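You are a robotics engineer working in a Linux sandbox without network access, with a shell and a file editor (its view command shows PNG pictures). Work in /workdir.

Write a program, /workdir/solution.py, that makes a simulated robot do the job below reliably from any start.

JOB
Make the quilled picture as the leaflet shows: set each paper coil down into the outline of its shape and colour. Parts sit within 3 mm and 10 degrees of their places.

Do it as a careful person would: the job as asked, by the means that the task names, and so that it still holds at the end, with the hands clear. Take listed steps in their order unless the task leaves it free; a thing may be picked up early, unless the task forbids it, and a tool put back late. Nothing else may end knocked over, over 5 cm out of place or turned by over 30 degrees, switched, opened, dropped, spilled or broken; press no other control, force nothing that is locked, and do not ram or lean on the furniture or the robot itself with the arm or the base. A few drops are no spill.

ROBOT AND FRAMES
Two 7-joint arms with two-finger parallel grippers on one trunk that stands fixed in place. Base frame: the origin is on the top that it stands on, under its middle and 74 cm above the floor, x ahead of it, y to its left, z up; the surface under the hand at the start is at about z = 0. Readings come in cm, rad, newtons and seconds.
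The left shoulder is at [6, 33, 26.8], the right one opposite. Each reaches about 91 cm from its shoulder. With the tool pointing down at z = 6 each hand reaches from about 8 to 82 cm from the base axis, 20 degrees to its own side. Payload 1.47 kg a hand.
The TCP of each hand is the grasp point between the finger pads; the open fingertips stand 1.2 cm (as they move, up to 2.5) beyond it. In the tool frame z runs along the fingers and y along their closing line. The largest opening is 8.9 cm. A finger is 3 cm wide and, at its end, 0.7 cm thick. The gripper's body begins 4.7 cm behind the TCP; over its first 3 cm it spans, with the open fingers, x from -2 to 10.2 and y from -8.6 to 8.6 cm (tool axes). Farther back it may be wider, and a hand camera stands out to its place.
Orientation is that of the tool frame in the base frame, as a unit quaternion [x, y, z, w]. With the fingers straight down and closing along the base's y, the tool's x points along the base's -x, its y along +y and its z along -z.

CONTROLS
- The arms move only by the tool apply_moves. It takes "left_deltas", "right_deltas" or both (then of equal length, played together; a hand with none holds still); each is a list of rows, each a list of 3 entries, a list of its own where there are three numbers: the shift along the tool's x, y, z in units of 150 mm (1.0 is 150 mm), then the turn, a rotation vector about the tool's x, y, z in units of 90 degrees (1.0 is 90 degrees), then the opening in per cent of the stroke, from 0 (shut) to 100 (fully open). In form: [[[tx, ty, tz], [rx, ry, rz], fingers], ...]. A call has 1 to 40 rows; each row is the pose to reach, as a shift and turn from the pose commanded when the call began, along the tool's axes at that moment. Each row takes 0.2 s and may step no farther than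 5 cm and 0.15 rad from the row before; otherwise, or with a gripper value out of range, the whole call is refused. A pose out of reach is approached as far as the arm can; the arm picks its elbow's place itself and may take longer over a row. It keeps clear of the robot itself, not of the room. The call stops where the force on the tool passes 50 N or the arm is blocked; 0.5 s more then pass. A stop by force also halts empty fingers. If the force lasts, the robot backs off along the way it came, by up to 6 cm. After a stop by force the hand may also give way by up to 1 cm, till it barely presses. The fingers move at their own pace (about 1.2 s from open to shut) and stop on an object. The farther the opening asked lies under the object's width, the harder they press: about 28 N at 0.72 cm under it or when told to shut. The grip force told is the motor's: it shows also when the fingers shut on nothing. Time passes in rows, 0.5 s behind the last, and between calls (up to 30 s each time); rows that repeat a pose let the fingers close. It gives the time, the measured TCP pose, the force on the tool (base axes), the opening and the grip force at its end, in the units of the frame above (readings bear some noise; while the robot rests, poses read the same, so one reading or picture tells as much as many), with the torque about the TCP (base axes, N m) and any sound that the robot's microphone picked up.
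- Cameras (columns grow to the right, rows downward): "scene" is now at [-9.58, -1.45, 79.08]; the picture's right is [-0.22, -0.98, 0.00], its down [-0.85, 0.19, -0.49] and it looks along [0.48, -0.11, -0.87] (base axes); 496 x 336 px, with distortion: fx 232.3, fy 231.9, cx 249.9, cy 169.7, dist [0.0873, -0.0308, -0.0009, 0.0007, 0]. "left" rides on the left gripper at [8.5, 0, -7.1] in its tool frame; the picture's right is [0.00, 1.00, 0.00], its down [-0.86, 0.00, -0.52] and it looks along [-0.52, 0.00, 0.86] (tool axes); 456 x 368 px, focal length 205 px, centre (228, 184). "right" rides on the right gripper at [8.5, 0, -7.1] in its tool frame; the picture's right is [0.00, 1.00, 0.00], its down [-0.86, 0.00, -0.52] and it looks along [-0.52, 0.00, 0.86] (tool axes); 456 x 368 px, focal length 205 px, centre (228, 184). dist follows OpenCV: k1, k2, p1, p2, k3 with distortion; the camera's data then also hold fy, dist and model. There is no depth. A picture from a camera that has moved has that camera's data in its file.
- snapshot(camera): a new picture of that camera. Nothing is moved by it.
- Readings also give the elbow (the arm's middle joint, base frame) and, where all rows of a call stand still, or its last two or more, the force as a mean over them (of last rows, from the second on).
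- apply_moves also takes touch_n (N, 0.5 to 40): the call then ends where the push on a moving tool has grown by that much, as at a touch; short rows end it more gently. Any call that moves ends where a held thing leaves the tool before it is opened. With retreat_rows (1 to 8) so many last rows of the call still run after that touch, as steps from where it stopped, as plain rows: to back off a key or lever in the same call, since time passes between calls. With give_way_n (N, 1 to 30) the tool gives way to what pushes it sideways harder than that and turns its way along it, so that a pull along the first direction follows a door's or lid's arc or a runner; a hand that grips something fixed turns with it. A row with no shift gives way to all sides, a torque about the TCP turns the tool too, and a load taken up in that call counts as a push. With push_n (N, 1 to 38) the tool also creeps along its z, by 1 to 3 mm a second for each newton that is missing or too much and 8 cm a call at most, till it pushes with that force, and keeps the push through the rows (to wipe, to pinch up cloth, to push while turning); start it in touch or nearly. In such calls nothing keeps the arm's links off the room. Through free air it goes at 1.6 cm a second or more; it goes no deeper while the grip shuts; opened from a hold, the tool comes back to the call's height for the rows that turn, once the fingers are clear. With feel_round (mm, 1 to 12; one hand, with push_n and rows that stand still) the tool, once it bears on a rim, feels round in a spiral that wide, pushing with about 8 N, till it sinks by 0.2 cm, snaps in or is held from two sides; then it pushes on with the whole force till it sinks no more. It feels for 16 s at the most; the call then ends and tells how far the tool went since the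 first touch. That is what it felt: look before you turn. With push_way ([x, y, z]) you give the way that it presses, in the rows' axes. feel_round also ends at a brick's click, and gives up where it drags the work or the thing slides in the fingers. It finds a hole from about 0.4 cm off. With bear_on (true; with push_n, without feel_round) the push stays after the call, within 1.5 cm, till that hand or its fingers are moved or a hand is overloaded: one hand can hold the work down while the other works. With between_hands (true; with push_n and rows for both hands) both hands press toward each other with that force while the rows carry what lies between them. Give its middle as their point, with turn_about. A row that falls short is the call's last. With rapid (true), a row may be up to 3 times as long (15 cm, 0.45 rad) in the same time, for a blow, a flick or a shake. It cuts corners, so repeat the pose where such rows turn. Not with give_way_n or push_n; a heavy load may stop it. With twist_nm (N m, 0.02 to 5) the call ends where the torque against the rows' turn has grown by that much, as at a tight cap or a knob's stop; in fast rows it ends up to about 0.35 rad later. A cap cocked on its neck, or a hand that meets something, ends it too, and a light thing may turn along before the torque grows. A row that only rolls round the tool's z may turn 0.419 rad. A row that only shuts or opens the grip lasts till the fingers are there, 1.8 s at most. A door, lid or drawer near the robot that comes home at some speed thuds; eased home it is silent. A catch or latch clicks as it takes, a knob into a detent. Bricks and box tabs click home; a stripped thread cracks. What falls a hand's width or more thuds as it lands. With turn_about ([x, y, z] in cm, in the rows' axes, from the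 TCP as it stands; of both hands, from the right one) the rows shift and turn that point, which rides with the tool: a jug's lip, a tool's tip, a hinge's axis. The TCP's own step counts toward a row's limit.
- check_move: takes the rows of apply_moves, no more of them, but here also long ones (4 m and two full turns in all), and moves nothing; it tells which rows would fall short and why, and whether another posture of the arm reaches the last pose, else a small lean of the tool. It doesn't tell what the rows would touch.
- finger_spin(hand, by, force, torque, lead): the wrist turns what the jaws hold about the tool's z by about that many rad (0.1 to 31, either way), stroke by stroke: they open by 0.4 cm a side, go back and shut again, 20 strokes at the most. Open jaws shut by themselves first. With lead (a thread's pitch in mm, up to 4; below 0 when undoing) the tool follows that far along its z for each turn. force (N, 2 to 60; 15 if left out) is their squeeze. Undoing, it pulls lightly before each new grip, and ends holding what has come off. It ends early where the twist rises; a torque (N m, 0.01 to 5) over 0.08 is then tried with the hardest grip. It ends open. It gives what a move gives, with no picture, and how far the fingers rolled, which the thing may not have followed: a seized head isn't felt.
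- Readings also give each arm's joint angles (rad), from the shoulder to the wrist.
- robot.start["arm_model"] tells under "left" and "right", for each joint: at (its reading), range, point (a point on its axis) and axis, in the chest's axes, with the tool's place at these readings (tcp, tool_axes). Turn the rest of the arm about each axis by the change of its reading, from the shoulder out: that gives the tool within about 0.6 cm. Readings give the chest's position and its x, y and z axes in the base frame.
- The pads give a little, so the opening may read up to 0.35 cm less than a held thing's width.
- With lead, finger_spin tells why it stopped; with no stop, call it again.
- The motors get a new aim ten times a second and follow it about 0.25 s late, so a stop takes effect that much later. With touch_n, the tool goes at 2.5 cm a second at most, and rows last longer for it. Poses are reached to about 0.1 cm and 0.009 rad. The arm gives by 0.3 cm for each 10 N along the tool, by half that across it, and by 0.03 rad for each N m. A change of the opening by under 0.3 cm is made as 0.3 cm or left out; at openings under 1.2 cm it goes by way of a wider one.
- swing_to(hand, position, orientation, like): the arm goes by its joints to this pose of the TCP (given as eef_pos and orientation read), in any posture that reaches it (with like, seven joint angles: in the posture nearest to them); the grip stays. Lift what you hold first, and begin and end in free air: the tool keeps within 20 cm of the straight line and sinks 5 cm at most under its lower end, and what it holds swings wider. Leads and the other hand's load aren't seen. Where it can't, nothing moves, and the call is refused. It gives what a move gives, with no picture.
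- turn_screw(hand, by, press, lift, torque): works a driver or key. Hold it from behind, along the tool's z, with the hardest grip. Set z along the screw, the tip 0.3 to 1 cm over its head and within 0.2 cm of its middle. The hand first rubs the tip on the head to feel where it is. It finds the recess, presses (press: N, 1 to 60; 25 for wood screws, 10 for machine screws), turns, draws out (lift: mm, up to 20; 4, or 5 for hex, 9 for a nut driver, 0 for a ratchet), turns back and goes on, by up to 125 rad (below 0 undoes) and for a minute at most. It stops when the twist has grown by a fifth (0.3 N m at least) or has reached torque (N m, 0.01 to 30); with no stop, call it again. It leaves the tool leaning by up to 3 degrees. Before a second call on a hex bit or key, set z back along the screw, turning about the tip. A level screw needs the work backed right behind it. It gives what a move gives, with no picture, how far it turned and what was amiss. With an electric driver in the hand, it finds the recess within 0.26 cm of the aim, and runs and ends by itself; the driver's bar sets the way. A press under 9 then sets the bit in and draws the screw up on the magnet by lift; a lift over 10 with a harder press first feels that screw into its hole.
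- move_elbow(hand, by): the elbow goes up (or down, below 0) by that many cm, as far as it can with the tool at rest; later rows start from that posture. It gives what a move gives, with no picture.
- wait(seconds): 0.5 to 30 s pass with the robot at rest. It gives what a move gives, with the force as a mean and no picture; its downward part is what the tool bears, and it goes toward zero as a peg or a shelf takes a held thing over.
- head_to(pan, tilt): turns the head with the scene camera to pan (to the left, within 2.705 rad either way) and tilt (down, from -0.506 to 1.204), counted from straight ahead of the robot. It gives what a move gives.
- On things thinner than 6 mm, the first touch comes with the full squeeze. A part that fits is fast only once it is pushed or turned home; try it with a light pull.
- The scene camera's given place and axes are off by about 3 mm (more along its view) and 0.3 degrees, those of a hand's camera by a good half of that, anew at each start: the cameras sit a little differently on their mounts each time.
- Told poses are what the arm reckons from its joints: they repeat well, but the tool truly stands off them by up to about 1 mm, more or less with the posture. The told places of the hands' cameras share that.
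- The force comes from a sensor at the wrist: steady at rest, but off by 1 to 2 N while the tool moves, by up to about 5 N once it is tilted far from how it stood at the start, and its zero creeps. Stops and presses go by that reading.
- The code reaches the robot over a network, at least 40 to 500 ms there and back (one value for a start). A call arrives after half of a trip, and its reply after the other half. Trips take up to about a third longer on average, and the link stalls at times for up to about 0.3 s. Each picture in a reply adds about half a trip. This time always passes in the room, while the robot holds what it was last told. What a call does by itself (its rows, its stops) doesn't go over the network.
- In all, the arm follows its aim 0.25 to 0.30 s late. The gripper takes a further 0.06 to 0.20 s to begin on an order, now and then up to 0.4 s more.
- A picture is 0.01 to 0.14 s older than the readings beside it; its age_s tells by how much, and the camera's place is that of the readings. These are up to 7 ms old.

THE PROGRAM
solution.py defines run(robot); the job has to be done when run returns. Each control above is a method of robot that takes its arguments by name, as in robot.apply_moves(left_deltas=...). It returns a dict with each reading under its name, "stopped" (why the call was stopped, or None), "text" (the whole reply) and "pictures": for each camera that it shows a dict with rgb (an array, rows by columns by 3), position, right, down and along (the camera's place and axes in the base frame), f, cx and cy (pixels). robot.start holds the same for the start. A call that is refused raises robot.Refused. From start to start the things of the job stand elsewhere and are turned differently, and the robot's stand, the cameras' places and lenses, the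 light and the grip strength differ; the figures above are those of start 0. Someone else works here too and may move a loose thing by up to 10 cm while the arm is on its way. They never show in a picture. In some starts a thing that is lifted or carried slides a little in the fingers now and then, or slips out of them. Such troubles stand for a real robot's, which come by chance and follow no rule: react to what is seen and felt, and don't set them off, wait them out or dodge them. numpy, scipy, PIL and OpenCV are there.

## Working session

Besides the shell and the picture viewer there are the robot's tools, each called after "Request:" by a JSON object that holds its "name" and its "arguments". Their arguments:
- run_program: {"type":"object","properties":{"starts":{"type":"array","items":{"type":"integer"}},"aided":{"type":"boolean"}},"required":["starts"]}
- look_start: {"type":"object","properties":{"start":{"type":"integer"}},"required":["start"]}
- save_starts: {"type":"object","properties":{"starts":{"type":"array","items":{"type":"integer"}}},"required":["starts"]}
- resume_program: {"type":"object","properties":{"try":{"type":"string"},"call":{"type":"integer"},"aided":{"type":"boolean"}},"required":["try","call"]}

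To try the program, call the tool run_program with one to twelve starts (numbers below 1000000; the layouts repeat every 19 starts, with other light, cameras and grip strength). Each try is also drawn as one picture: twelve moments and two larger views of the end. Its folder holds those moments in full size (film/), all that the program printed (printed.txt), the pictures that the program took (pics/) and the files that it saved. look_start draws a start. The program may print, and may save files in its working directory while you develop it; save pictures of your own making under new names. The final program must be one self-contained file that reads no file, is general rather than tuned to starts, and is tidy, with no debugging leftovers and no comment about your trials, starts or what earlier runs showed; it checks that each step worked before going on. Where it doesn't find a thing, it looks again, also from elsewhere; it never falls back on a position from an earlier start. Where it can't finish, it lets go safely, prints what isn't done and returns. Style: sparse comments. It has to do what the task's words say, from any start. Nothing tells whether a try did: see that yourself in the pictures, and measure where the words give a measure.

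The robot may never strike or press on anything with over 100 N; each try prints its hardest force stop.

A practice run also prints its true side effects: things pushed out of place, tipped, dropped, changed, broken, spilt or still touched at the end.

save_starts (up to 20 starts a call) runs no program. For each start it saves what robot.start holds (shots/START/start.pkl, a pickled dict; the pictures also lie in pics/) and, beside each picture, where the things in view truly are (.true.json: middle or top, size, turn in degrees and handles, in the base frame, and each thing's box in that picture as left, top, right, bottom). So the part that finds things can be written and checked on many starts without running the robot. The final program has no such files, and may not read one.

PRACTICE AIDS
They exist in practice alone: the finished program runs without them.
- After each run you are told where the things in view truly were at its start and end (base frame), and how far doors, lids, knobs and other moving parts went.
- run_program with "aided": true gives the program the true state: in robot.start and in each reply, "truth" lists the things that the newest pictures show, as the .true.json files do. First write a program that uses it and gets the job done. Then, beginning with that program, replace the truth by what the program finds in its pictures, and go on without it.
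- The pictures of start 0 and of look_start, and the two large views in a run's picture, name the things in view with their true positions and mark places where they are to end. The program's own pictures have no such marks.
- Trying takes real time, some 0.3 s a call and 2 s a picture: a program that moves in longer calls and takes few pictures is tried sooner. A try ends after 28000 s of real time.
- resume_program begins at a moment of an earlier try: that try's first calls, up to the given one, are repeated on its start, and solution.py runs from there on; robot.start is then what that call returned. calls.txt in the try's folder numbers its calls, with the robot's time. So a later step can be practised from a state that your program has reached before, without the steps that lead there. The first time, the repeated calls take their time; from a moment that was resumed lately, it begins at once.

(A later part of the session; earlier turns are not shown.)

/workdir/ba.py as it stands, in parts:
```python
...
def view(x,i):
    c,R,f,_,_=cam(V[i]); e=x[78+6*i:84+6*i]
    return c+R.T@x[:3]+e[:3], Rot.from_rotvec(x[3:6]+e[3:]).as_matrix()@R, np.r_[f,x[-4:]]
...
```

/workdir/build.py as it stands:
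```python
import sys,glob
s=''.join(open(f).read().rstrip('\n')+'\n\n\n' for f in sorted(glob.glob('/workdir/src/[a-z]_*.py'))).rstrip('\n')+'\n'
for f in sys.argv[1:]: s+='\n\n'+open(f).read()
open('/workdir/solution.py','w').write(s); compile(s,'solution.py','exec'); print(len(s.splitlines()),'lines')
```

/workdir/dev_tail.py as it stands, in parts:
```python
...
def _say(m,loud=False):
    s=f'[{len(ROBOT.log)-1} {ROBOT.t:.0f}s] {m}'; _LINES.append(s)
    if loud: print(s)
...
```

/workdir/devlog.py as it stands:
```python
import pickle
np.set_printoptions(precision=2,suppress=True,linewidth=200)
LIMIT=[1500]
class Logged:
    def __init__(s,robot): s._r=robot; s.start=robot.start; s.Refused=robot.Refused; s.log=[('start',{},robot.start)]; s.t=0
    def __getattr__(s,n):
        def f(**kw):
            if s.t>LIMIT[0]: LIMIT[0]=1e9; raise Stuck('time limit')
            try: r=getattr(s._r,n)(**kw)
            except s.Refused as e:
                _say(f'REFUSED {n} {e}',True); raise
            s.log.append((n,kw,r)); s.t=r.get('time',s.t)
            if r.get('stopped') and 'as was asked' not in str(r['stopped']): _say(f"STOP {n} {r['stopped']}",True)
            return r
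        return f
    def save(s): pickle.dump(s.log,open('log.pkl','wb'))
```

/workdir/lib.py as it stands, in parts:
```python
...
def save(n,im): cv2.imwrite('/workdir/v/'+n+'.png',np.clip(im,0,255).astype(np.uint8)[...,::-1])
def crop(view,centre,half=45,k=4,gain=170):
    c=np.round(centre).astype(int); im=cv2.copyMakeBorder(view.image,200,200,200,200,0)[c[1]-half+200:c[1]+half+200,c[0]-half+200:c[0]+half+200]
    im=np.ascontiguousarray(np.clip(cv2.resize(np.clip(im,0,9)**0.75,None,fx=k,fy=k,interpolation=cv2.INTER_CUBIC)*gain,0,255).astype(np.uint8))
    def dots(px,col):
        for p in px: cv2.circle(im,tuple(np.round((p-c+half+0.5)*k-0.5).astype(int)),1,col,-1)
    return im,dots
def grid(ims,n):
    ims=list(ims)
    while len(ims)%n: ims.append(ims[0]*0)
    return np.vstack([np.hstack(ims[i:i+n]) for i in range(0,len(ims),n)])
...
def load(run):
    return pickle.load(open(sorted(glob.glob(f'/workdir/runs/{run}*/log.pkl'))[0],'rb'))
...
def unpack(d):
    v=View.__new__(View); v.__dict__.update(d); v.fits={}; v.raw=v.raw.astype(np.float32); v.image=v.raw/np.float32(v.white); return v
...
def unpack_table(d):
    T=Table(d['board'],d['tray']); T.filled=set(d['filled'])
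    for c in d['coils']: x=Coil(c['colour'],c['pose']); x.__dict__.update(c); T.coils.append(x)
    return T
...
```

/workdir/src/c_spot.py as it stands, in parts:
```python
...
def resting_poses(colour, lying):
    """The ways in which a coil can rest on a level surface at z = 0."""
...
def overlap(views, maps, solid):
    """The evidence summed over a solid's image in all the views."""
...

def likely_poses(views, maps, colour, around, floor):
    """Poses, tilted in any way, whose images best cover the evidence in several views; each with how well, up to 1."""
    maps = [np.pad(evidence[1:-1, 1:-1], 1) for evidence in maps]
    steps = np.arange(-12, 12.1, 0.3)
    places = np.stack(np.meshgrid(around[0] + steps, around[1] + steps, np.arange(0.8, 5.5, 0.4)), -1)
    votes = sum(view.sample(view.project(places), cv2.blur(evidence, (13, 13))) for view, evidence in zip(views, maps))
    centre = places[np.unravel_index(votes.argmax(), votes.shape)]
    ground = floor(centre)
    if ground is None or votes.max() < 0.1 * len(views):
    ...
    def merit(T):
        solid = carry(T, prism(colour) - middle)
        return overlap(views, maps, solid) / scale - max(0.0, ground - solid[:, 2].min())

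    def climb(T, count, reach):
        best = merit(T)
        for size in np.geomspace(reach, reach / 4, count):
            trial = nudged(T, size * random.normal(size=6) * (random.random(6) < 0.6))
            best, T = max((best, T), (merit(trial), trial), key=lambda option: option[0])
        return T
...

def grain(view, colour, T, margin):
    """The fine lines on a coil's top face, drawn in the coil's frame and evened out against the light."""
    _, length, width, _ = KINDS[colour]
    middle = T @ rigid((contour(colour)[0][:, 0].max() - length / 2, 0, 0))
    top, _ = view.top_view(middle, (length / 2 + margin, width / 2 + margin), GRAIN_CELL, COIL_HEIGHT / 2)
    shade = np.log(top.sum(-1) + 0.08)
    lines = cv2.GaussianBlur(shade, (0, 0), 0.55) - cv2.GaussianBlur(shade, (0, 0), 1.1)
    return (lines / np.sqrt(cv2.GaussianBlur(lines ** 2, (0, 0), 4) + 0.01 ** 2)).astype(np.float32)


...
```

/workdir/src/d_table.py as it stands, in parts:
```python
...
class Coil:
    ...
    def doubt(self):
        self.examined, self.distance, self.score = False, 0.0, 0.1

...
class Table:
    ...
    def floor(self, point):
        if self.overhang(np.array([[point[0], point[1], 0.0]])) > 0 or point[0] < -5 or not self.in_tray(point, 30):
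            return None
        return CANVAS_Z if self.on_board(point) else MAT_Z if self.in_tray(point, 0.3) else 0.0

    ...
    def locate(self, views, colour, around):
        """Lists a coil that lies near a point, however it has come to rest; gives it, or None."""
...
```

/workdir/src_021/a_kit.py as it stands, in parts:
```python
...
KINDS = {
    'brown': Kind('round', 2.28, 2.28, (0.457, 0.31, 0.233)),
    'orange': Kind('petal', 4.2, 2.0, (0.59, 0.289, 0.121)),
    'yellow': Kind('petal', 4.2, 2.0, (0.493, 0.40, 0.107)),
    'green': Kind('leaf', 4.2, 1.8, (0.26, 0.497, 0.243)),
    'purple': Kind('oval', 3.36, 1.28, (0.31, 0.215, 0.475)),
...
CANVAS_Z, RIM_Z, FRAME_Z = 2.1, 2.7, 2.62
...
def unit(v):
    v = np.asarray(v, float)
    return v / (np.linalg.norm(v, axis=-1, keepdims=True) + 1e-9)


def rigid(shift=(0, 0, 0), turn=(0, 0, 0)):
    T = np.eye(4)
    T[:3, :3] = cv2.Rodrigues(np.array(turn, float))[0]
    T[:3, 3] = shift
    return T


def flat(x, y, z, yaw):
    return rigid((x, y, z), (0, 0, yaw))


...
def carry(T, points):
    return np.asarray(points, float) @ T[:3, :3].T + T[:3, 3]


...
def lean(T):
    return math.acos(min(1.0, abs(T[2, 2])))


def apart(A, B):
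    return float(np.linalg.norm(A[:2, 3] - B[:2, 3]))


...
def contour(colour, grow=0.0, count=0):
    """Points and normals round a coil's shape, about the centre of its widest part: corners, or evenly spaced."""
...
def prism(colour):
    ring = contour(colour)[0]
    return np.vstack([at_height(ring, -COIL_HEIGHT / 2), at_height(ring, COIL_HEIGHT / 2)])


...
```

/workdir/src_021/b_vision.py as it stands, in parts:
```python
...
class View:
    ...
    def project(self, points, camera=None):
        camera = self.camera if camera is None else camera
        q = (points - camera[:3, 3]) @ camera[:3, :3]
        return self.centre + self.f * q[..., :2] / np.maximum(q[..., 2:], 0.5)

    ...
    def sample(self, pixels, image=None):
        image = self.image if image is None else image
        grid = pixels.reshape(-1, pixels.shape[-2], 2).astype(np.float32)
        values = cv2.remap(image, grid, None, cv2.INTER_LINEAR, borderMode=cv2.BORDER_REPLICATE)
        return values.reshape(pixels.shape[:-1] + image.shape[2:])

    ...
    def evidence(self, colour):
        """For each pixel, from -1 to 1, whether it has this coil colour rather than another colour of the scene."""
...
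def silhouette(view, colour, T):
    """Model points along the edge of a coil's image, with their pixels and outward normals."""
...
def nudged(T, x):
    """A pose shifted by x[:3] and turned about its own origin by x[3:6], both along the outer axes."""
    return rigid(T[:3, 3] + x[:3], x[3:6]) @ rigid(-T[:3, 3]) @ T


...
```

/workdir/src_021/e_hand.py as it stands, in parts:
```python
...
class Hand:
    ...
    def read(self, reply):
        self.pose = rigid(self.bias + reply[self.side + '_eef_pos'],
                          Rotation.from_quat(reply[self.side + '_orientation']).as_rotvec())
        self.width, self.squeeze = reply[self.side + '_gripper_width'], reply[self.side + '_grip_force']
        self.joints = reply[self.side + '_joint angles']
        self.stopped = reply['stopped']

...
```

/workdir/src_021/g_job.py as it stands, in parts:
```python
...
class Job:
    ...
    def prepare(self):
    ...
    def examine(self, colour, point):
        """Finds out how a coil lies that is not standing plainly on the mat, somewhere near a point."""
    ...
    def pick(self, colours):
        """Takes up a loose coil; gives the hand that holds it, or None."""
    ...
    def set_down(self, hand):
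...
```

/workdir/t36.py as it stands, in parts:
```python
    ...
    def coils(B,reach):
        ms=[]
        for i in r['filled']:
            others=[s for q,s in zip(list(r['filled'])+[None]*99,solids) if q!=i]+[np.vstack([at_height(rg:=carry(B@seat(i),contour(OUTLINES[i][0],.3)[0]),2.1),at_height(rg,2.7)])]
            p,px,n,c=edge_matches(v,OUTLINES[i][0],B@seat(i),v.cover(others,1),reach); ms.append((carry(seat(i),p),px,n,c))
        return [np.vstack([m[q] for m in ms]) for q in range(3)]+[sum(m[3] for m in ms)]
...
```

```bash
cd /workdir && cat > t62.py <<'E'
from lib import *
import time
for f in sys.argv[1:]:
  for rec in pickle.load(open(f'/tmp/loc_{f}.pkl','rb')):
    T=unpack_table(rec['table']); views=[unpack(v) for v in rec['views']]; t0=time.time()
    c=T.locate(views,rec['colour'],rec['around']); o=rec['old']
    if c is None and o is None: continue
    def d(p,s): return f'{p[:3,3].round(1)} t{math.degrees(lean(p)):.0f} a{s:.2f}'
    tr=min(rec['truth'],key=lambda t:np.linalg.norm(np.subtract(t['centre'][:2],(c.pose if c else o[0])[:2,3])),default=None)
    same=c and o and np.abs(carry(c.pose,(0,0,0))-o[0][:3,3]).max()<.15 and abs(lean(c.pose)-lean(o[0]))<.15
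    if not same or c.score<.6: print(f,rec['k'],rec['colour'],'old',o and d(*o),'new',c and d(c.pose,c.score),'true',tr and (tr['centre'],tr['tilt']),f'{time.time()-t0:.1f}s')
E
python3 t62.py 021_start1 021_start12 014_start4 > /tmp/o1 & python3 t62.py 014_start1 014_start12 >/tmp/o2; wait; cat /tmp/o1 /tmp/o2
```

```text
021_start1 201 green old [32.5 42.1  1.5] t3 a0.53 new [32.5 42.1  1.4] t89 a0.99 true ([32.5, 42.0, 1.4], 90) 0.8s
021_start1 237 red old [28.7 31.4  1.3] t88 a0.58 new [28.7 31.4  1.3] t0 a1.00 true None 0.7s
021_start1 304 yellow old [39.2 16.2  3.5] t11 a0.63 new [39.1 14.3  3.3] t71 a0.63 true ([49.4, 20.1, 1.3], 0) 0.8s
014_start4 270 green old [38.2 21.4  1.6] t52 a0.54 new [38.2 21.4  1.5] t89 a0.95 true ([38.2, 21.4, 1.4], 90) 0.7s
014_start4 598 green old [37.3 26.6  1.5] t6 a0.49 new [37.3 26.6  1.5] t90 a0.98 true ([37.3, 26.5, 1.4], 90) 0.7s
014_start1 78 orange old [33.4 -2.7  3. ] t80 a0.19 new [31.6 -2.   3.3] t34 a0.96 true ([32.6, -2.2, 3.1], 32) 0.8s
014_start1 334 yellow old [ 33.8 -12.9   1.5] t81 a0.33 new [ 34.  -10.8   1.4] t5 a0.43 true ([33.7, -11.6, 1.3], 90) 0.8s
014_start1 350 yellow old [ 30.4 -12.6   1.7] t82 a0.38 new [ 31.5 -10.7   1.5] t10 a0.48 true ([30.9, -11.5, 1.3], 90) 0.8s
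014_start1 359 yellow old [ 30.5 -12.6   1.7] t82 a0.42 new [ 31.6 -10.8   1.5] t11 a0.48 true ([30.9, -11.5, 1.3], 90) 0.8s
014_start1 368 yellow old [ 30.5 -12.6   1.6] t83 a0.38 new [ 31.6 -10.8   1.5] t11 a0.51 true ([31.0, -11.6, 1.3], 90) 0.8s
014_start1 384 yellow old [ 30.3 -12.6   1.6] t82 a0.37 new [ 31.4 -10.7   1.5] t12 a0.53 true ([30.8, -11.5, 1.3], 90) 0.8s
014_start1 393 yellow old [ 30.6 -12.6   1.5] t82 a0.38 new [ 31.6 -10.8   1.5] t11 a0.52 true ([31.0, -11.6, 1.3], 90) 0.8s
014_start1 402 yellow old [ 30.7 -12.7   1.6] t83 a0.39 new [ 31.8 -10.9   1.6] t13 a0.50 true ([31.2, -11.6, 1.3], 90) 0.8s
014_start1 418 yellow old [ 30.3 -12.6   1.6] t82 a0.42 new [ 31.4 -10.8   1.6] t12 a0.52 true ([30.8, -11.5, 1.3], 90) 0.8s
014_start1 427 yellow old [ 30.3 -12.6   1.7] t84 a0.37 new [ 31.4 -10.8   1.7] t43 a0.48 true ([30.8, -11.6, 1.3], 90) 0.8s
014_start1 436 yellow old [ 30.5 -12.7   1.5] t85 a0.37 new [ 31.6 -10.8   1.5] t89 a0.94 true ([31.0, -11.6, 1.3], 90) 0.8s
014_start1 452 yellow old [ 30.4 -12.5   1.6] t84 a0.37 new [ 31.4 -10.7   1.5] t11 a0.53 true ([30.8, -11.5, 1.3], 90) 0.8s
014_start1 461 yellow old [ 30.8 -12.7   1.5] t83 a0.39 new [ 31.8 -10.8   1.5] t11 a0.53 true ([31.2, -11.6, 1.3], 90) 0.8s
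014_start1 470 yellow old [ 31.  -12.8   1.6] t83 a0.40 new [ 32.1 -11.    1.5] t11 a0.50 true ([31.5, -11.7, 1.3], 90) 0.8s
014_start1 486 yellow old [ 30.4 -12.6   1.5] t84 a0.35 new [ 31.5 -10.8   1.6] t11 a0.47 true ([30.9, -11.5, 1.3], 90) 0.8s
014_start1 495 yellow old [ 30.6 -12.7   1.5] t85 a0.38 new [ 31.7 -10.9   1.5] t12 a0.52 true ([31.1, -11.7, 1.3], 90) 0.8s
014_start1 504 yellow old [ 30.9 -12.9   1.6] t84 a0.40 new [ 32.  -11.1   1.5] t11 a0.48 true ([31.4, -11.8, 1.3], 90) 0.8s
014_start1 520 yellow old [ 30.3 -12.4   1.5] t84 a0.36 new [ 31.4 -10.6   1.5] t12 a0.56 true ([30.8, -11.4, 1.3], 90) 0.7s
014_start1 529 yellow old [ 30.6 -12.6   1.6] t84 a0.39 new [ 31.7 -10.8   1.5] t11 a0.47 true ([31.1, -11.5, 1.3], 90) 0.7s
014_start1 538 yellow old [ 30.7 -12.6   1.6] t84 a0.37 new [ 31.8 -10.8   1.6] t12 a0.50 true ([31.2, -11.6, 1.3], 90) 0.7s
014_start1 554 yellow old [ 30.3 -12.5   1.5] t83 a0.32 new [ 31.4 -10.7   1.5] t11 a0.52 true ([30.8, -11.5, 1.3], 90) 0.7s
014_start1 563 yellow old [ 30.6 -12.7   1.6] t84 a0.42 new [ 31.7 -10.8   1.5] t11 a0.50 true ([31.1, -11.6, 1.3], 90) 0.7s
014_start1 572 yellow old [ 30.9 -12.8   1.6] t85 a0.45 new [ 32.  -11.    1.5] t10 a0.48 true ([31.4, -11.8, 1.3], 90) 0.7s
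014_start1 588 yellow old [ 30.4 -12.5   1.6] t84 a0.40 new [ 31.5 -10.7   1.6] t12 a0.51 true ([30.8, -11.5, 1.3], 90) 0.7s
014_start1 597 yellow old [ 30.4 -12.6   1.6] t85 a0.38 new [ 31.5 -10.7   1.5] t12 a0.53 true ([30.9, -11.5, 1.3], 90) 0.7s
014_start1 606 yellow old [ 30.6 -12.7   1.5] t84 a0.35 new [ 31.7 -10.9   1.5] t11 a0.49 true ([31.1, -11.6, 1.3], 90) 0.7s
014_start1 622 yellow old [ 30.4 -12.6   1.5] t82 a0.37 new [ 31.4 -10.8   1.5] t13 a0.53 true ([30.8, -11.5, 1.3], 90) 0.7s
014_start1 631 yellow old [ 30.6 -12.7   1.5] t83 a0.39 new [ 31.7 -10.9   1.5] t13 a0.55 true ([31.1, -11.6, 1.3], 90) 0.7s
014_start1 640 yellow old [ 31.  -12.9   1.5] t84 a0.38 new [ 32.1 -11.1   1.5] t11 a0.53 true ([31.5, -11.9, 1.3], 90) 0.8s
014_start1 656 yellow old [ 30.4 -12.6   1.6] t82 a0.38 new [ 31.5 -10.8   1.5] t11 a0.49 true ([30.9, -11.6, 1.3], 90) 0.8s
014_start1 665 yellow old [ 30.4 -12.7   1.6] t82 a0.35 new [ 31.4 -10.8   1.7] t41 a0.48 true ([30.9, -11.6, 1.3], 90) 0.7s
014_start1 674 yellow old [ 30.7 -12.8   1.5] t84 a0.38 new [ 31.8 -11.    1.5] t11 a0.49 true ([31.2, -11.7, 1.3], 90) 0.7s
014_start1 690 yellow old [ 30.2 -12.6   1.6] t82 a0.37 new [ 31.3 -10.7   1.5] t11 a0.52 true ([30.7, -11.5, 1.3], 90) 0.7s
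014_start1 699 yellow old [ 30.3 -12.6   1.6] t84 a0.34 new [ 31.3 -10.8   1.5] t11 a0.53 true ([30.7, -11.5, 1.3], 90) 0.7s
014_start1 708 yellow old [ 30.6 -12.8   1.5] t84 a0.40 new [ 31.7 -11.    1.5] t11 a0.49 true ([31.1, -11.7, 1.3], 90) 0.7s
014_start1 724 yellow old [ 30.4 -12.6   1.6] t83 a0.39 new [ 31.4 -10.7   1.5] t11 a0.51 true ([30.8, -11.5, 1.3], 90) 0.7s
014_start1 733 yellow old [ 30.4 -12.6   1.6] t84 a0.39 new [ 31.5 -10.8   1.5] t11 a0.51 true ([30.9, -11.5, 1.3], 90) 0.7s
014_start1 742 yellow old [ 30.7 -12.7   1.6] t84 a0.41 new [ 31.8 -10.9   1.5] t11 a0.52 true ([31.2, -11.7, 1.3], 90) 0.7s
014_start1 758 yellow old [ 30.2 -12.6   1.6] t81 a0.39 new [ 31.3 -10.7   1.5] t12 a0.51 true ([30.7, -11.5, 1.3], 90) 0.7s
014_start1 767 yellow old [ 30.4 -12.7   1.6] t84 a0.42 new [ 31.5 -10.9   1.5] t11 a0.52 true ([30.9, -11.6, 1.3], 90) 0.7s
014_start1 776 yellow old [ 30.7 -12.8   1.6] t84 a0.38 new [ 30.7 -12.8   1.6] t84 a0.38 true ([31.2, -11.7, 1.3], 90) 0.7s
014_start12 144 yellow old [34.7  1.9  3.2] t52 a0.29 new [34.6  1.9  3.2] t44 a0.30 true ([34.3, 2.9, 3.4], 132) 0.7s
014_start12 302 pink old [22.8  6.7  3.1] t72 a0.53 new [22.4  7.2  2.9] t0 a0.83 true ([34.0, 33.9, 1.3], 0) 0.7s
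014_start12 330 pink old [22.   3.3  3.6] t72 a0.54 new [21.6  3.9  3.2] t69 a0.69 true ([34.0, 33.9, 1.3], 0) 0.7s
014_start12 338 pink old [22.   3.2  3.4] t73 a0.47 new [21.7  3.8  3.1] t46 a0.49 true ([34.0, 33.9, 1.3], 0) 0.7s
014_start12 352 pink old [20.5 -0.   3.5] t65 a0.50 new [20.5  0.3  2.9] t88 a0.90 true ([34.0, 33.9, 1.3], 0) 0.7s
014_start12 358 pink old [20.8 -0.1  3.8] t82 a0.43 new [20.8 -0.1  3.8] t83 a0.44 true ([34.0, 33.9, 1.3], 0) 0.7s
014_start12 376 pink old [20.7 -0.4  3.5] t71 a0.46 new [20.7 -0.3  3.6] t70 a0.45 true ([34.0, 33.9, 1.3], 0) 0.7s
```

```bash
cd /workdir && python3 - <<'E'
s=open('src/c_spot.py').read()
old=s[s.index("    def climb(T, count, reach):"):s.index("def grain")]
new='''    def climb(T, count, reach, freedom):
        best = merit(T)
        for size in np.geomspace(reach, reach / 4, count):
            trial = nudged(T, size * freedom * random.normal(size=6) * (random.random(6) < 0.6))
            best, T = max((best, T), (merit(trial), trial), key=lambda option: option[0])
        return T
    yaws = np.radians(np.arange(0, 1 if KINDS[colour].form == 'round' else 360, 30))
    families = [([flat(*centre, spin) @ rigid(turn=(tilt, 0, 0)) @ flat(0, 0, 0, yaw - spin)
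                  for spin in np.radians(np.arange(0, 360, 30)) for yaw in yaws], np.ones(6)) for tilt in np.radians([30, 60, 90])]
    families += [([rigid((*centre[:2], z)) @ T @ rigid(middle) for T in resting_poses(colour, lying)], np.array([1, 1, 0, 0, 0, 1]))
                 for lying in (False, True) for z in ([ground, RIM_Z] if ground == CANVAS_Z else [ground])]
    for poses, freedom in families:
        for keep, count, reach in ((10, 40, 0.3), (3, 100, 0.2), (2, 100, 0.08)):
            poses = [climb(T, count, reach, freedom) for T in sorted(poses, key=merit)[-keep:]]
        for T in poses:
            T = T @ rigid(-middle, (0 if T[2, 2] > 0 else np.pi, 0, 0))
            solid = carry(T, prism(colour))
            yield T, overlap(views, maps, solid) / max(1.0, overlap(views, [np.ones_like(m) for m in maps], solid))


'''
open('src/c_spot.py','w').write(s.replace(old,new))
E
python3 t62.py 021_start1 021_start12 014_start4 014_start12 > /tmp/o1 & python3 t62.py 014_start1 >/tmp/o2; wait; cat /tmp/o1; head -12 /tmp/o2; grep -c "t9. a0.9\|t8. a0.9" /tmp/o2; wc -l /tmp/o2
```

```text
021_start1 201 green old [32.5 42.1  1.5] t3 a0.53 new [32.5 42.1  1.4] t90 a0.99 true ([32.5, 42.0, 1.4], 90) 1.1s
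021_start1 237 red old [28.7 31.4  1.3] t88 a0.58 new [28.7 31.4  1.3] t0 a1.00 true None 0.9s
021_start1 277 yellow old [39.2 16.3  3.5] t8 a0.64 new [39.3 16.3  2.9] t0 a0.67 true ([49.4, 20.1, 1.3], 0) 1.5s
014_start4 270 green old [38.2 21.4  1.6] t52 a0.54 new [38.2 21.4  1.5] t89 a0.94 true ([38.2, 21.4, 1.4], 90) 1.2s
014_start4 598 green old [37.3 26.6  1.5] t6 a0.49 new [37.3 26.6  1.5] t90 a0.98 true ([37.3, 26.5, 1.4], 90) 1.1s
014_start12 144 yellow old [34.7  1.9  3.2] t52 a0.29 new [34.1  2.5  2.9] t0 a0.30 true ([34.3, 2.9, 3.4], 132) 1.5s
014_start12 302 pink old [22.8  6.7  3.1] t72 a0.53 new [22.4  7.2  2.9] t0 a0.83 true ([34.0, 33.9, 1.3], 0) 1.4s
014_start12 330 pink old [22.   3.3  3.6] t72 a0.54 new [22.1  3.3  3.6] t75 a0.54 true ([34.0, 33.9, 1.3], 0) 1.4s
014_start12 338 pink old [22.   3.2  3.4] t73 a0.47 new [21.9  3.2  3.5] t72 a0.50 true ([34.0, 33.9, 1.3], 0) 1.4s
014_start12 352 pink old [20.5 -0.   3.5] t65 a0.50 new [20.5  0.3  2.9] t88 a0.90 true ([34.0, 33.9, 1.3], 0) 1.4s
014_start12 358 pink old [20.8 -0.1  3.8] t82 a0.43 new [20.6 -0.3  3.6] t65 a0.47 true ([34.0, 33.9, 1.3], 0) 1.4s
014_start12 376 pink old [20.7 -0.4  3.5] t71 a0.46 new [20.7 -0.4  3.5] t63 a0.48 true ([34.0, 33.9, 1.3], 0) 1.3s
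014_start1 78 orange old [33.4 -2.7  3. ] t80 a0.19 new [31.6 -2.1  3.3] t13 a0.59 true ([32.6, -2.2, 3.1], 32) 1.5s
014_start1 150 orange old [26.9 -3.7  3.4] t2 a0.87 new [28.7 -3.8  3.4] t85 a0.59 true ([27.9, -3.4, 3.5], 0) 1.5s
014_start1 334 yellow old [ 33.8 -12.9   1.5] t81 a0.33 new [ 34.  -10.7   1.5] t89 a0.89 true ([33.7, -11.6, 1.3], 90) 1.2s
014_start1 350 yellow old [ 30.4 -12.6   1.7] t82 a0.38 new [ 31.5 -10.7   1.5] t90 a0.86 true ([30.9, -11.5, 1.3], 90) 1.2s
014_start1 359 yellow old [ 30.5 -12.6   1.7] t82 a0.42 new [ 31.6 -10.7   1.5] t90 a0.86 true ([30.9, -11.5, 1.3], 90) 1.2s
014_start1 368 yellow old [ 30.5 -12.6   1.6] t83 a0.38 new [ 31.6 -10.8   1.5] t89 a0.91 true ([31.0, -11.6, 1.3], 90) 1.2s
014_start1 384 yellow old [ 30.3 -12.6   1.6] t82 a0.37 new [ 31.4 -10.7   1.5] t90 a0.89 true ([30.8, -11.5, 1.3], 90) 1.2s
014_start1 393 yellow old [ 30.6 -12.6   1.5] t82 a0.38 new [ 31.6 -10.7   1.5] t89 a0.91 true ([31.0, -11.6, 1.3], 90) 1.1s
014_start1 402 yellow old [ 30.7 -12.7   1.6] t83 a0.39 new [ 31.8 -10.8   1.5] t88 a0.87 true ([31.2, -11.6, 1.3], 90) 1.2s
014_start1 418 yellow old [ 30.3 -12.6   1.6] t82 a0.42 new [ 30.3 -12.6   1.5] t85 a0.41 true ([30.8, -11.5, 1.3], 90) 1.2s
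014_start1 427 yellow old [ 30.3 -12.6   1.7] t84 a0.37 new [ 30.3 -12.6   1.6] t84 a0.39 true ([30.8, -11.6, 1.3], 90) 1.2s
014_start1 436 yellow old [ 30.5 -12.7   1.5] t85 a0.37 new [ 31.6 -10.8   1.5] t89 a0.94 true ([31.0, -11.6, 1.3], 90) 1.2s
12
42 /tmp/o2
```

```bash
cd /workdir && cat > t63.py <<'E'
from lib import *
ims=[]
for a in sys.argv[1:]:
  f,k=a.split(':')
  rec=next(r for r in pickle.load(open(f'/tmp/loc_{f}.pkl','rb')) if r['k']==int(k))
  T=unpack_table(rec['table']); views=[unpack(v) for v in rec['views']]
  c=T.locate(views,rec['colour'],rec['around']); row=[];row2=[]
  for v in views:
    px=v.project(c.pose[:3,3]); im,dots=crop(v,px,40,3); dots(silhouette(v,c.colour,c.pose)[1],(255,0,255)); row.append(im)
    w=copy.copy(v); w.image=np.repeat((v.evidence(c.colour)[...,None]+1)*.7,3,2); row2.append(crop(w,px,40,3)[0])
  ims+=row+row2
save('a',grid(ims,6))
E
python3 t63.py 014_start1:418 014_start1:78 014_start1:150 014_start12:144 014_start12:358 014_start12:330
```

```text
(no output)
```

View /workdir/v/a.png

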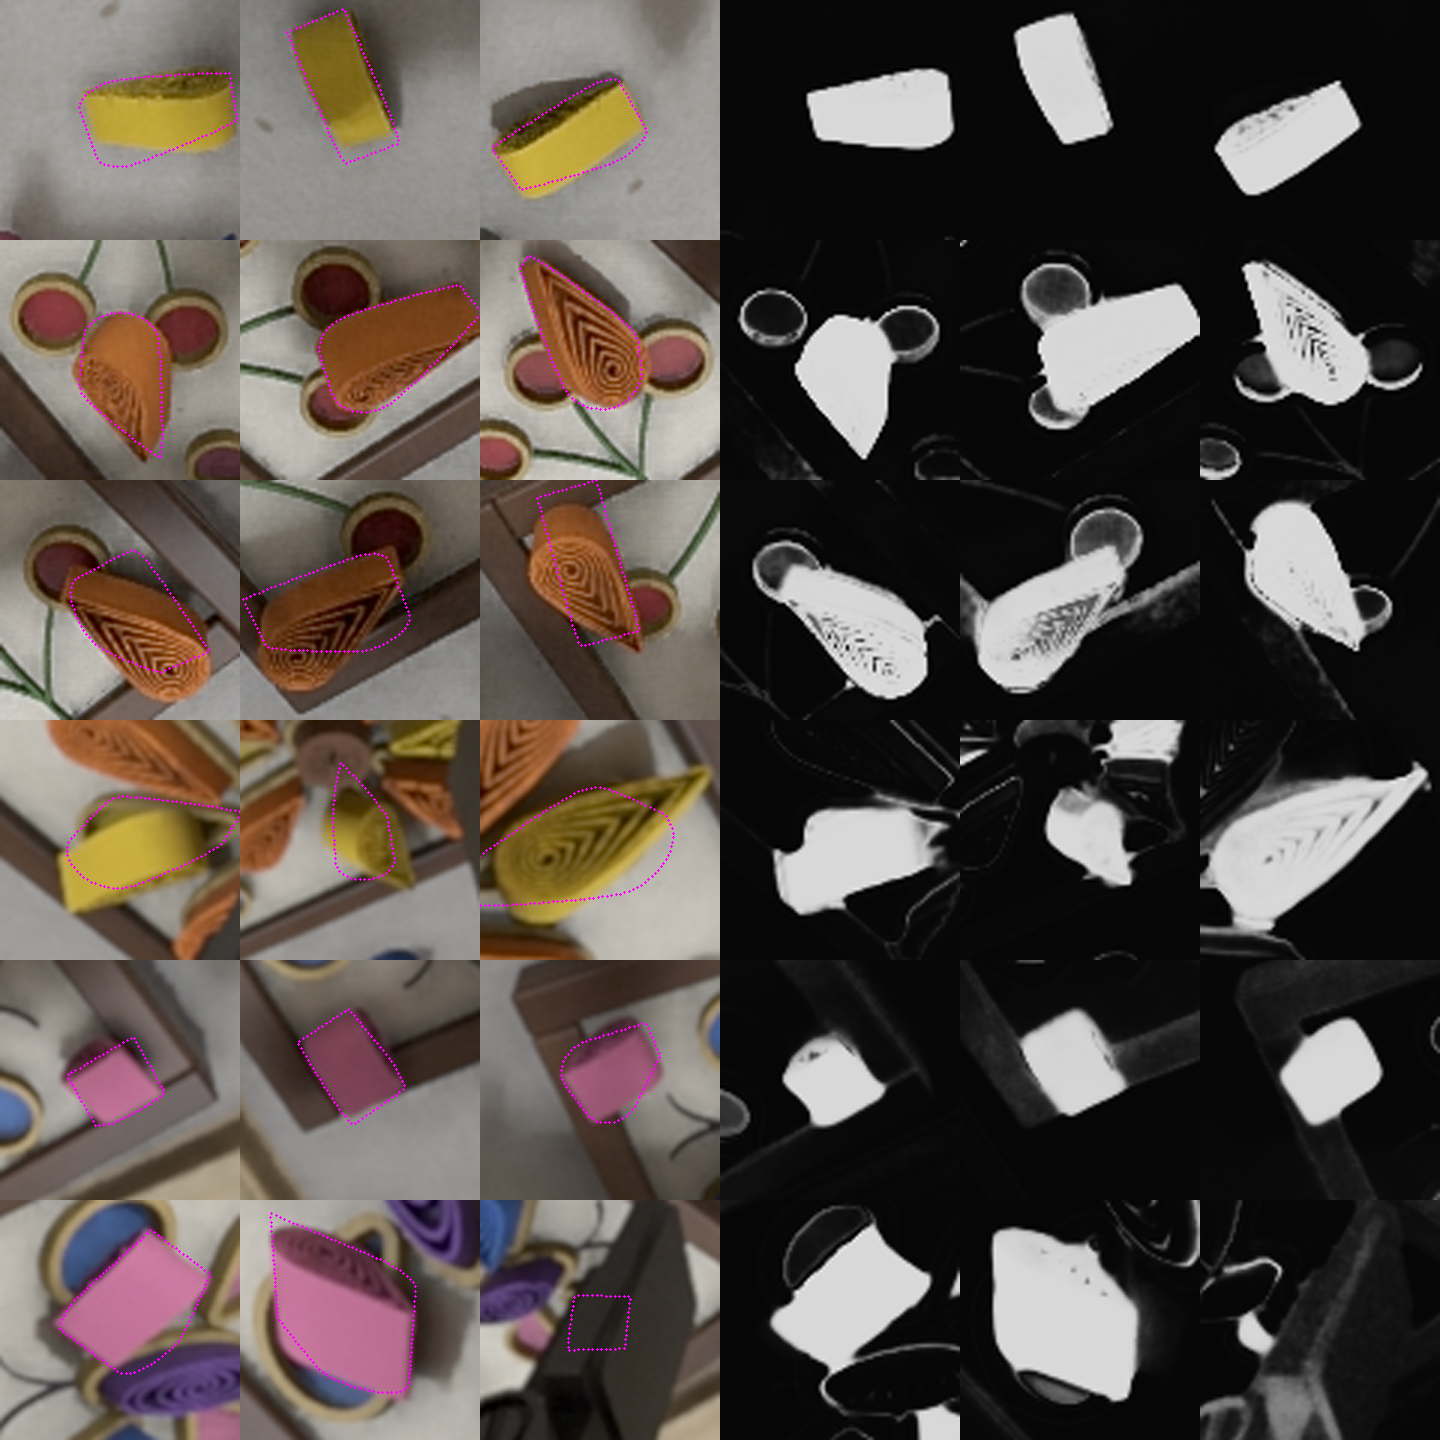

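```bash
cd /workdir && python3 - <<'E'
s=open('src/c_spot.py').read()
old=s[s.index("def likely_poses"):s.index("def grain")]
new='''def hull_centre(views, maps, around):
    """The middle of the space that shows the colour in most of the views, near a point; or None."""
    def votes(places, size):
        return sum(view.sample(view.project(places), cv2.blur(evidence, (size, size))) for view, evidence in zip(views, maps))
    steps = np.arange(-12, 12.1, 0.3)
    places = np.stack(np.meshgrid(around[0] + steps, around[1] + steps, np.arange(0.8, 5.5, 0.4)), -1)
    rough = votes(places, 13)
    if rough.max() < 0.1 * len(views):
        return None
    centre = places[np.unravel_index(rough.argmax(), rough.shape)]
    for reach in (2.6, 2.4):
        places = centre + np.stack(np.meshgrid(*[np.arange(-reach, reach + 0.01, 0.2)] * 3), -1)
        fine = votes(places, 3)
        centre = places[fine >= fine.max() - 0.6].mean(0)
    return centre


def likely_poses(views, maps, colour, around, floor):
    """Poses, tilted in any way, whose images best cover the evidence in several views; each with how well, up to 1."""
    maps = [np.pad(evidence[1:-1, 1:-1], 1) for evidence in maps]
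    centre = hull_centre(views, maps, around)
    ground = None if centre is None else floor(centre)
    if ground is None:
        return
    middle = contour(colour, 0.0, 40)[0].mean(0) * 0.7
    scale = sum(np.linalg.norm(centre - view.camera[:3, 3]) ** -2 * view.f ** 2 for view in views)
    random = np.random.default_rng(0)

    def merit(T):
        solid = carry(T, prism(colour) - middle)
        return overlap(views, maps, solid) / scale - max(0.0, ground - solid[:, 2].min())

    def climb(T, count, reach):
        best = merit(T)
        for size in np.geomspace(reach, reach / 3, count):
            trial = nudged(T, size * random.normal(size=6) * (random.random(6) < 0.6))
            best, T = max((best, T), (merit(trial), trial), key=lambda option: option[0])
        return T
    yaws = np.radians(np.arange(0, 1 if KINDS[colour].form == 'round' else 360, 22.5))
    for tilt in np.radians([0, 30, 60, 90]):
        poses = [flat(*centre, spin) @ rigid(turn=(tilt, 0, 0)) @ flat(0, 0, 0, yaw - spin)
                 for spin in np.radians(np.arange(0, 360 if tilt else 1, 22.5)) for yaw in yaws]
        for keep, count, reach in ((24, 50, 0.22), (6, 120, 0.15), (2, 160, 0.07)):
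            poses = [climb(T, count, reach) for T in sorted(poses, key=merit)[-keep:]]
        for T in poses:
            T = T @ rigid(-middle, (0 if T[2, 2] > 0 else np.pi, 0, 0))
            solid = carry(T, prism(colour))
            yield T, overlap(views, maps, solid) / max(1.0, overlap(views, [np.ones_like(m) for m in maps], solid))


'''
open('src/c_spot.py','w').write(s.replace(old,new))
E
python3 t62.py 021_start1 021_start12 014_start4 014_start12 > /tmp/o1 & python3 t62.py 014_start1 >/tmp/o2; wait; cat /tmp/o1; head -5 /tmp/o2; grep -c "t9. a0.[89]\|t8. a0.[89]" /tmp/o2; wc -l /tmp/o2;python3 t63.py 014_start1:418 014_start1:78 014_start1:150 014_start12:144 014_start12:358 014_start12:330
```

```text
021_start1 201 green old [32.5 42.1  1.5] t3 a0.53 new [32.5 42.1  1.4] t90 a0.99 true ([32.5, 42.0, 1.4], 90) 2.1s
021_start1 237 red old [28.7 31.4  1.3] t88 a0.58 new [28.7 31.4  1.3] t0 a1.00 true None 1.4s
021_start1 277 yellow old [39.2 16.3  3.5] t8 a0.64 new [39.  14.4  3.4] t72 a0.68 true ([49.4, 20.1, 1.3], 0) 1.9s
021_start1 304 yellow old [39.2 16.2  3.5] t11 a0.63 new [39.  14.4  3.4] t78 a0.66 true ([49.4, 20.1, 1.3], 0) 1.9s
014_start4 270 green old [38.2 21.4  1.6] t52 a0.54 new [38.2 21.4  1.5] t89 a0.95 true ([38.2, 21.4, 1.4], 90) 2.0s
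014_start4 598 green old [37.3 26.6  1.5] t6 a0.49 new [37.3 26.6  1.5] t90 a0.98 true ([37.3, 26.5, 1.4], 90) 2.0s
014_start12 144 yellow old [34.7  1.9  3.2] t52 a0.29 new [34.7  3.8  3.3] t46 a0.61 true ([34.3, 2.9, 3.4], 132) 1.9s
014_start12 302 pink old [22.8  6.7  3.1] t72 a0.53 new [22.4  7.2  2.9] t0 a0.83 true ([34.0, 33.9, 1.3], 0) 2.0s
014_start12 330 pink old [22.   3.3  3.6] t72 a0.54 new [21.6  3.9  3.2] t69 a0.69 true ([34.0, 33.9, 1.3], 0) 2.0s
014_start12 338 pink old [22.   3.2  3.4] t73 a0.47 new [21.6  3.9  3.1] t70 a0.84 true ([34.0, 33.9, 1.3], 0) 2.0s
014_start12 352 pink old [20.5 -0.   3.5] t65 a0.50 new [20.5  0.3  2.9] t88 a0.90 true ([34.0, 33.9, 1.3], 0) 2.0s
014_start12 358 pink old [20.8 -0.1  3.8] t82 a0.43 new [20.5  0.3  2.9] t89 a0.86 true ([34.0, 33.9, 1.3], 0) 2.1s
014_start12 370 pink old [20.7 -0.3  3.6] t74 a0.62 new [20.6  0.4  3. ] t88 a0.91 true ([34.0, 33.9, 1.3], 0) 2.1s
014_start12 376 pink old [20.7 -0.4  3.5] t71 a0.46 new [20.6  0.4  3. ] t90 a0.85 true ([34.0, 33.9, 1.3], 0) 2.0s
014_start1 78 orange old [33.4 -2.7  3. ] t80 a0.19 new [31.6 -2.   3.3] t35 a0.97 true ([32.6, -2.2, 3.1], 32) 2.0s
014_start1 334 yellow old [ 33.8 -12.9   1.5] t81 a0.33 new [ 34.  -10.7   1.5] t89 a0.88 true ([33.7, -11.6, 1.3], 90) 2.0s
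014_start1 350 yellow old [ 30.4 -12.6   1.7] t82 a0.38 new [ 31.5 -10.7   1.5] t90 a0.87 true ([30.9, -11.5, 1.3], 90) 1.9s
014_start1 359 yellow old [ 30.5 -12.6   1.7] t82 a0.42 new [ 31.6 -10.7   1.5] t90 a0.86 true ([30.9, -11.5, 1.3], 90) 1.9s
014_start1 368 yellow old [ 30.5 -12.6   1.6] t83 a0.38 new [ 31.6 -10.8   1.5] t89 a0.91 true ([31.0, -11.6, 1.3], 90) 1.9s
40
41 /tmp/o2
```

View /workdir/v/a.png

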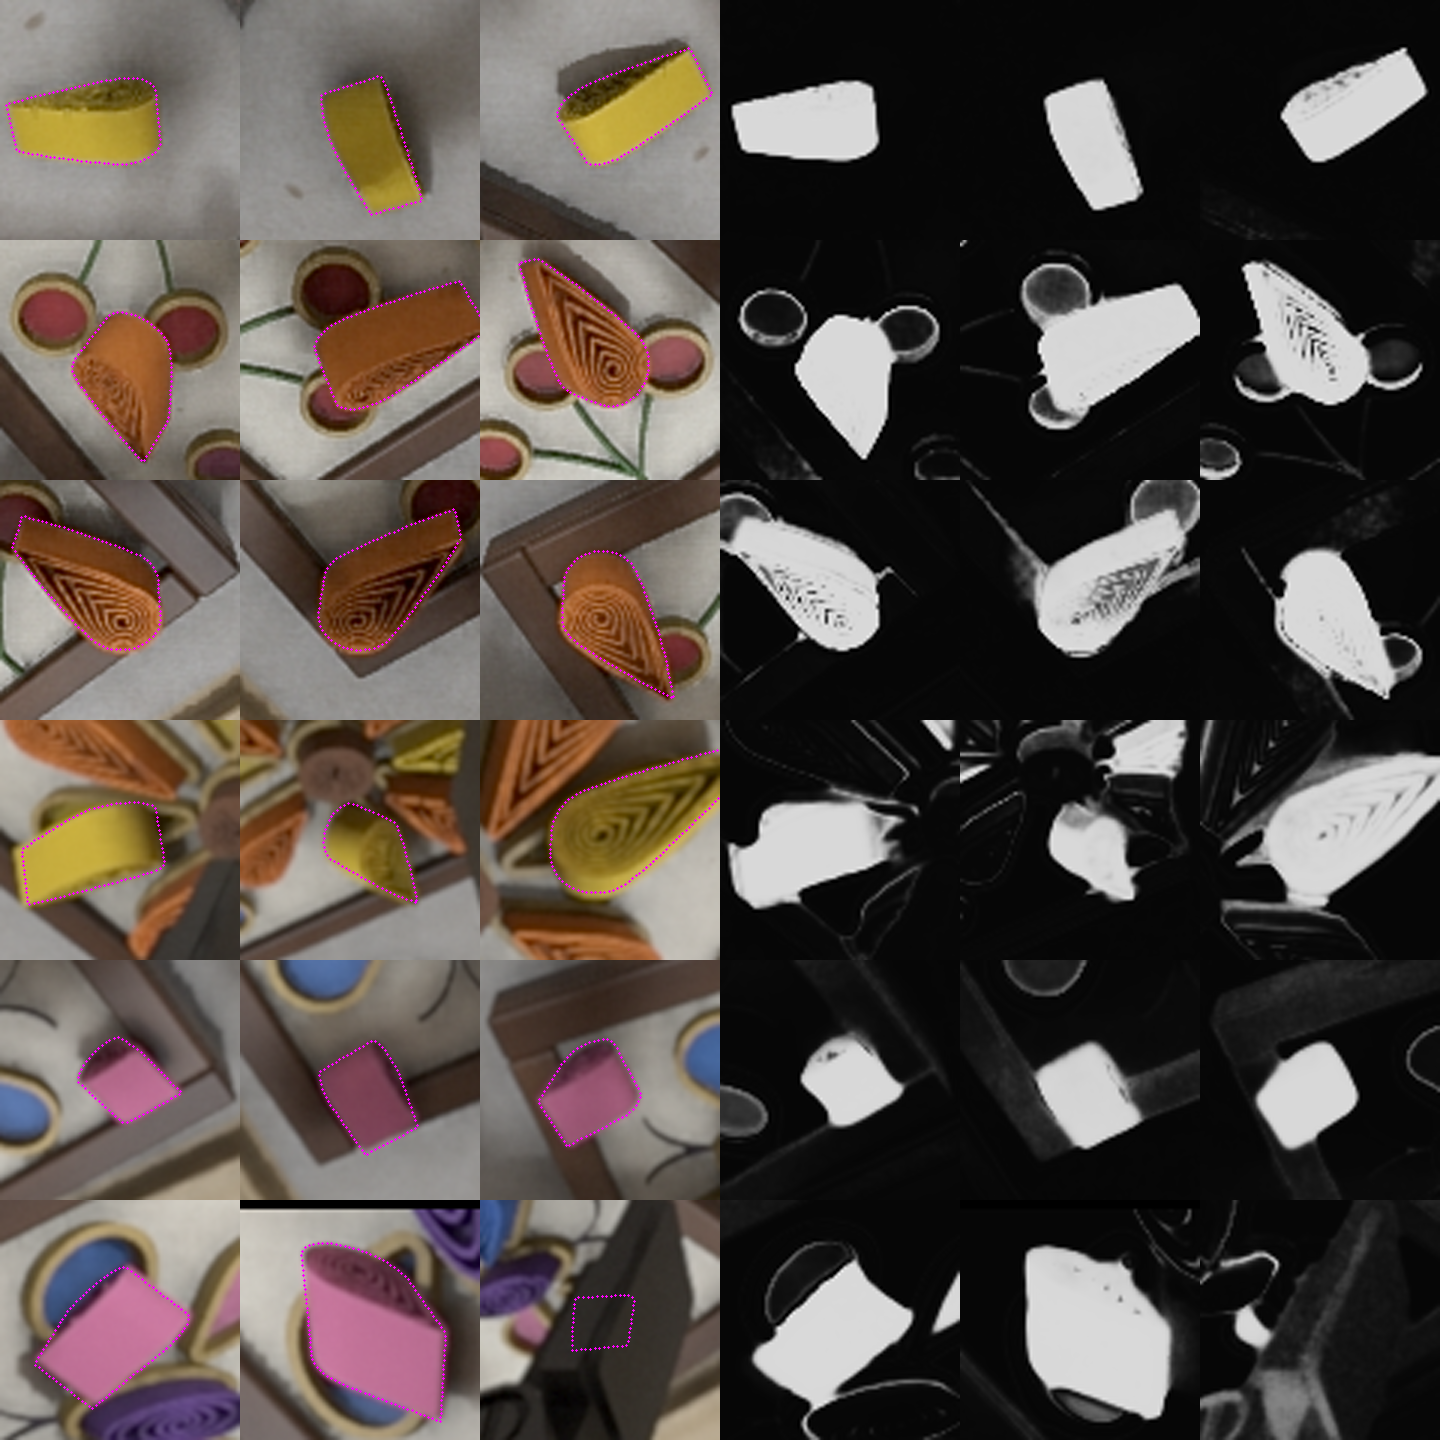

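```bash
cd /workdir && cat > exp5.py <<'E'
_fp=finger_places
def finger_places(coil,faces):
    return _fp(coil,faces) if coil.lying else ({0:0},{0.42:0})
def _exp(j):
    j.prepare(); T=j.table
    for colour in ['purple','pink','green','red','yellow','blue']:
        c=None
        for k in range(6 if colour in ('pink',) else 4 if colour in ('purple','red') else 2):
            keep=[x for x in T.coils if x.colour==colour and c and x is not c]
            for x in keep: x.failed=[x.pose]*9
            hand=j.pick([colour])
            for x in keep: x.failed=[]
            if not hand: break
            if abs(hand.hold.pose[2,2])>0.7:
                w=KINDS[colour].width
                hand.hold.pose=rigid((0,0,0.3))@hand.hold.pose@rigid(turn=np.pi/2*unit(np.cross((0,0,1),hand.hold.pose[1,:3]))); hand.hold.spare=0.2
                hand.hold.solid=carry(hand.hold.pose,prism(colour)); _say('lay')
            j.set_down(hand); c=T.coils[-1]; p=c.pose[:3,3]
            c.doubt(); j.examine(colour,p); c=min((x for x in T.coils if x.colour==colour),key=lambda x:apart(x.pose,rigid(p))); c.examined=c.lying; c.score=1
Job.make_picture=_exp
E
rm -rf src_022; cp -r src src_022; python3 build.py devlog.py dev_tail.py exp5.py; python3 t58.py 1 40
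```

```text
1911 lines
[('lying board ok', 5), ('lying mat ok', 9), ('spot 49', 1), ('spot 54', 7), ('spot 60', 6), ('up board ok', 10), ('up mat hard', 1), ('up mat ok', 15)] [] 12.017745018005371
```

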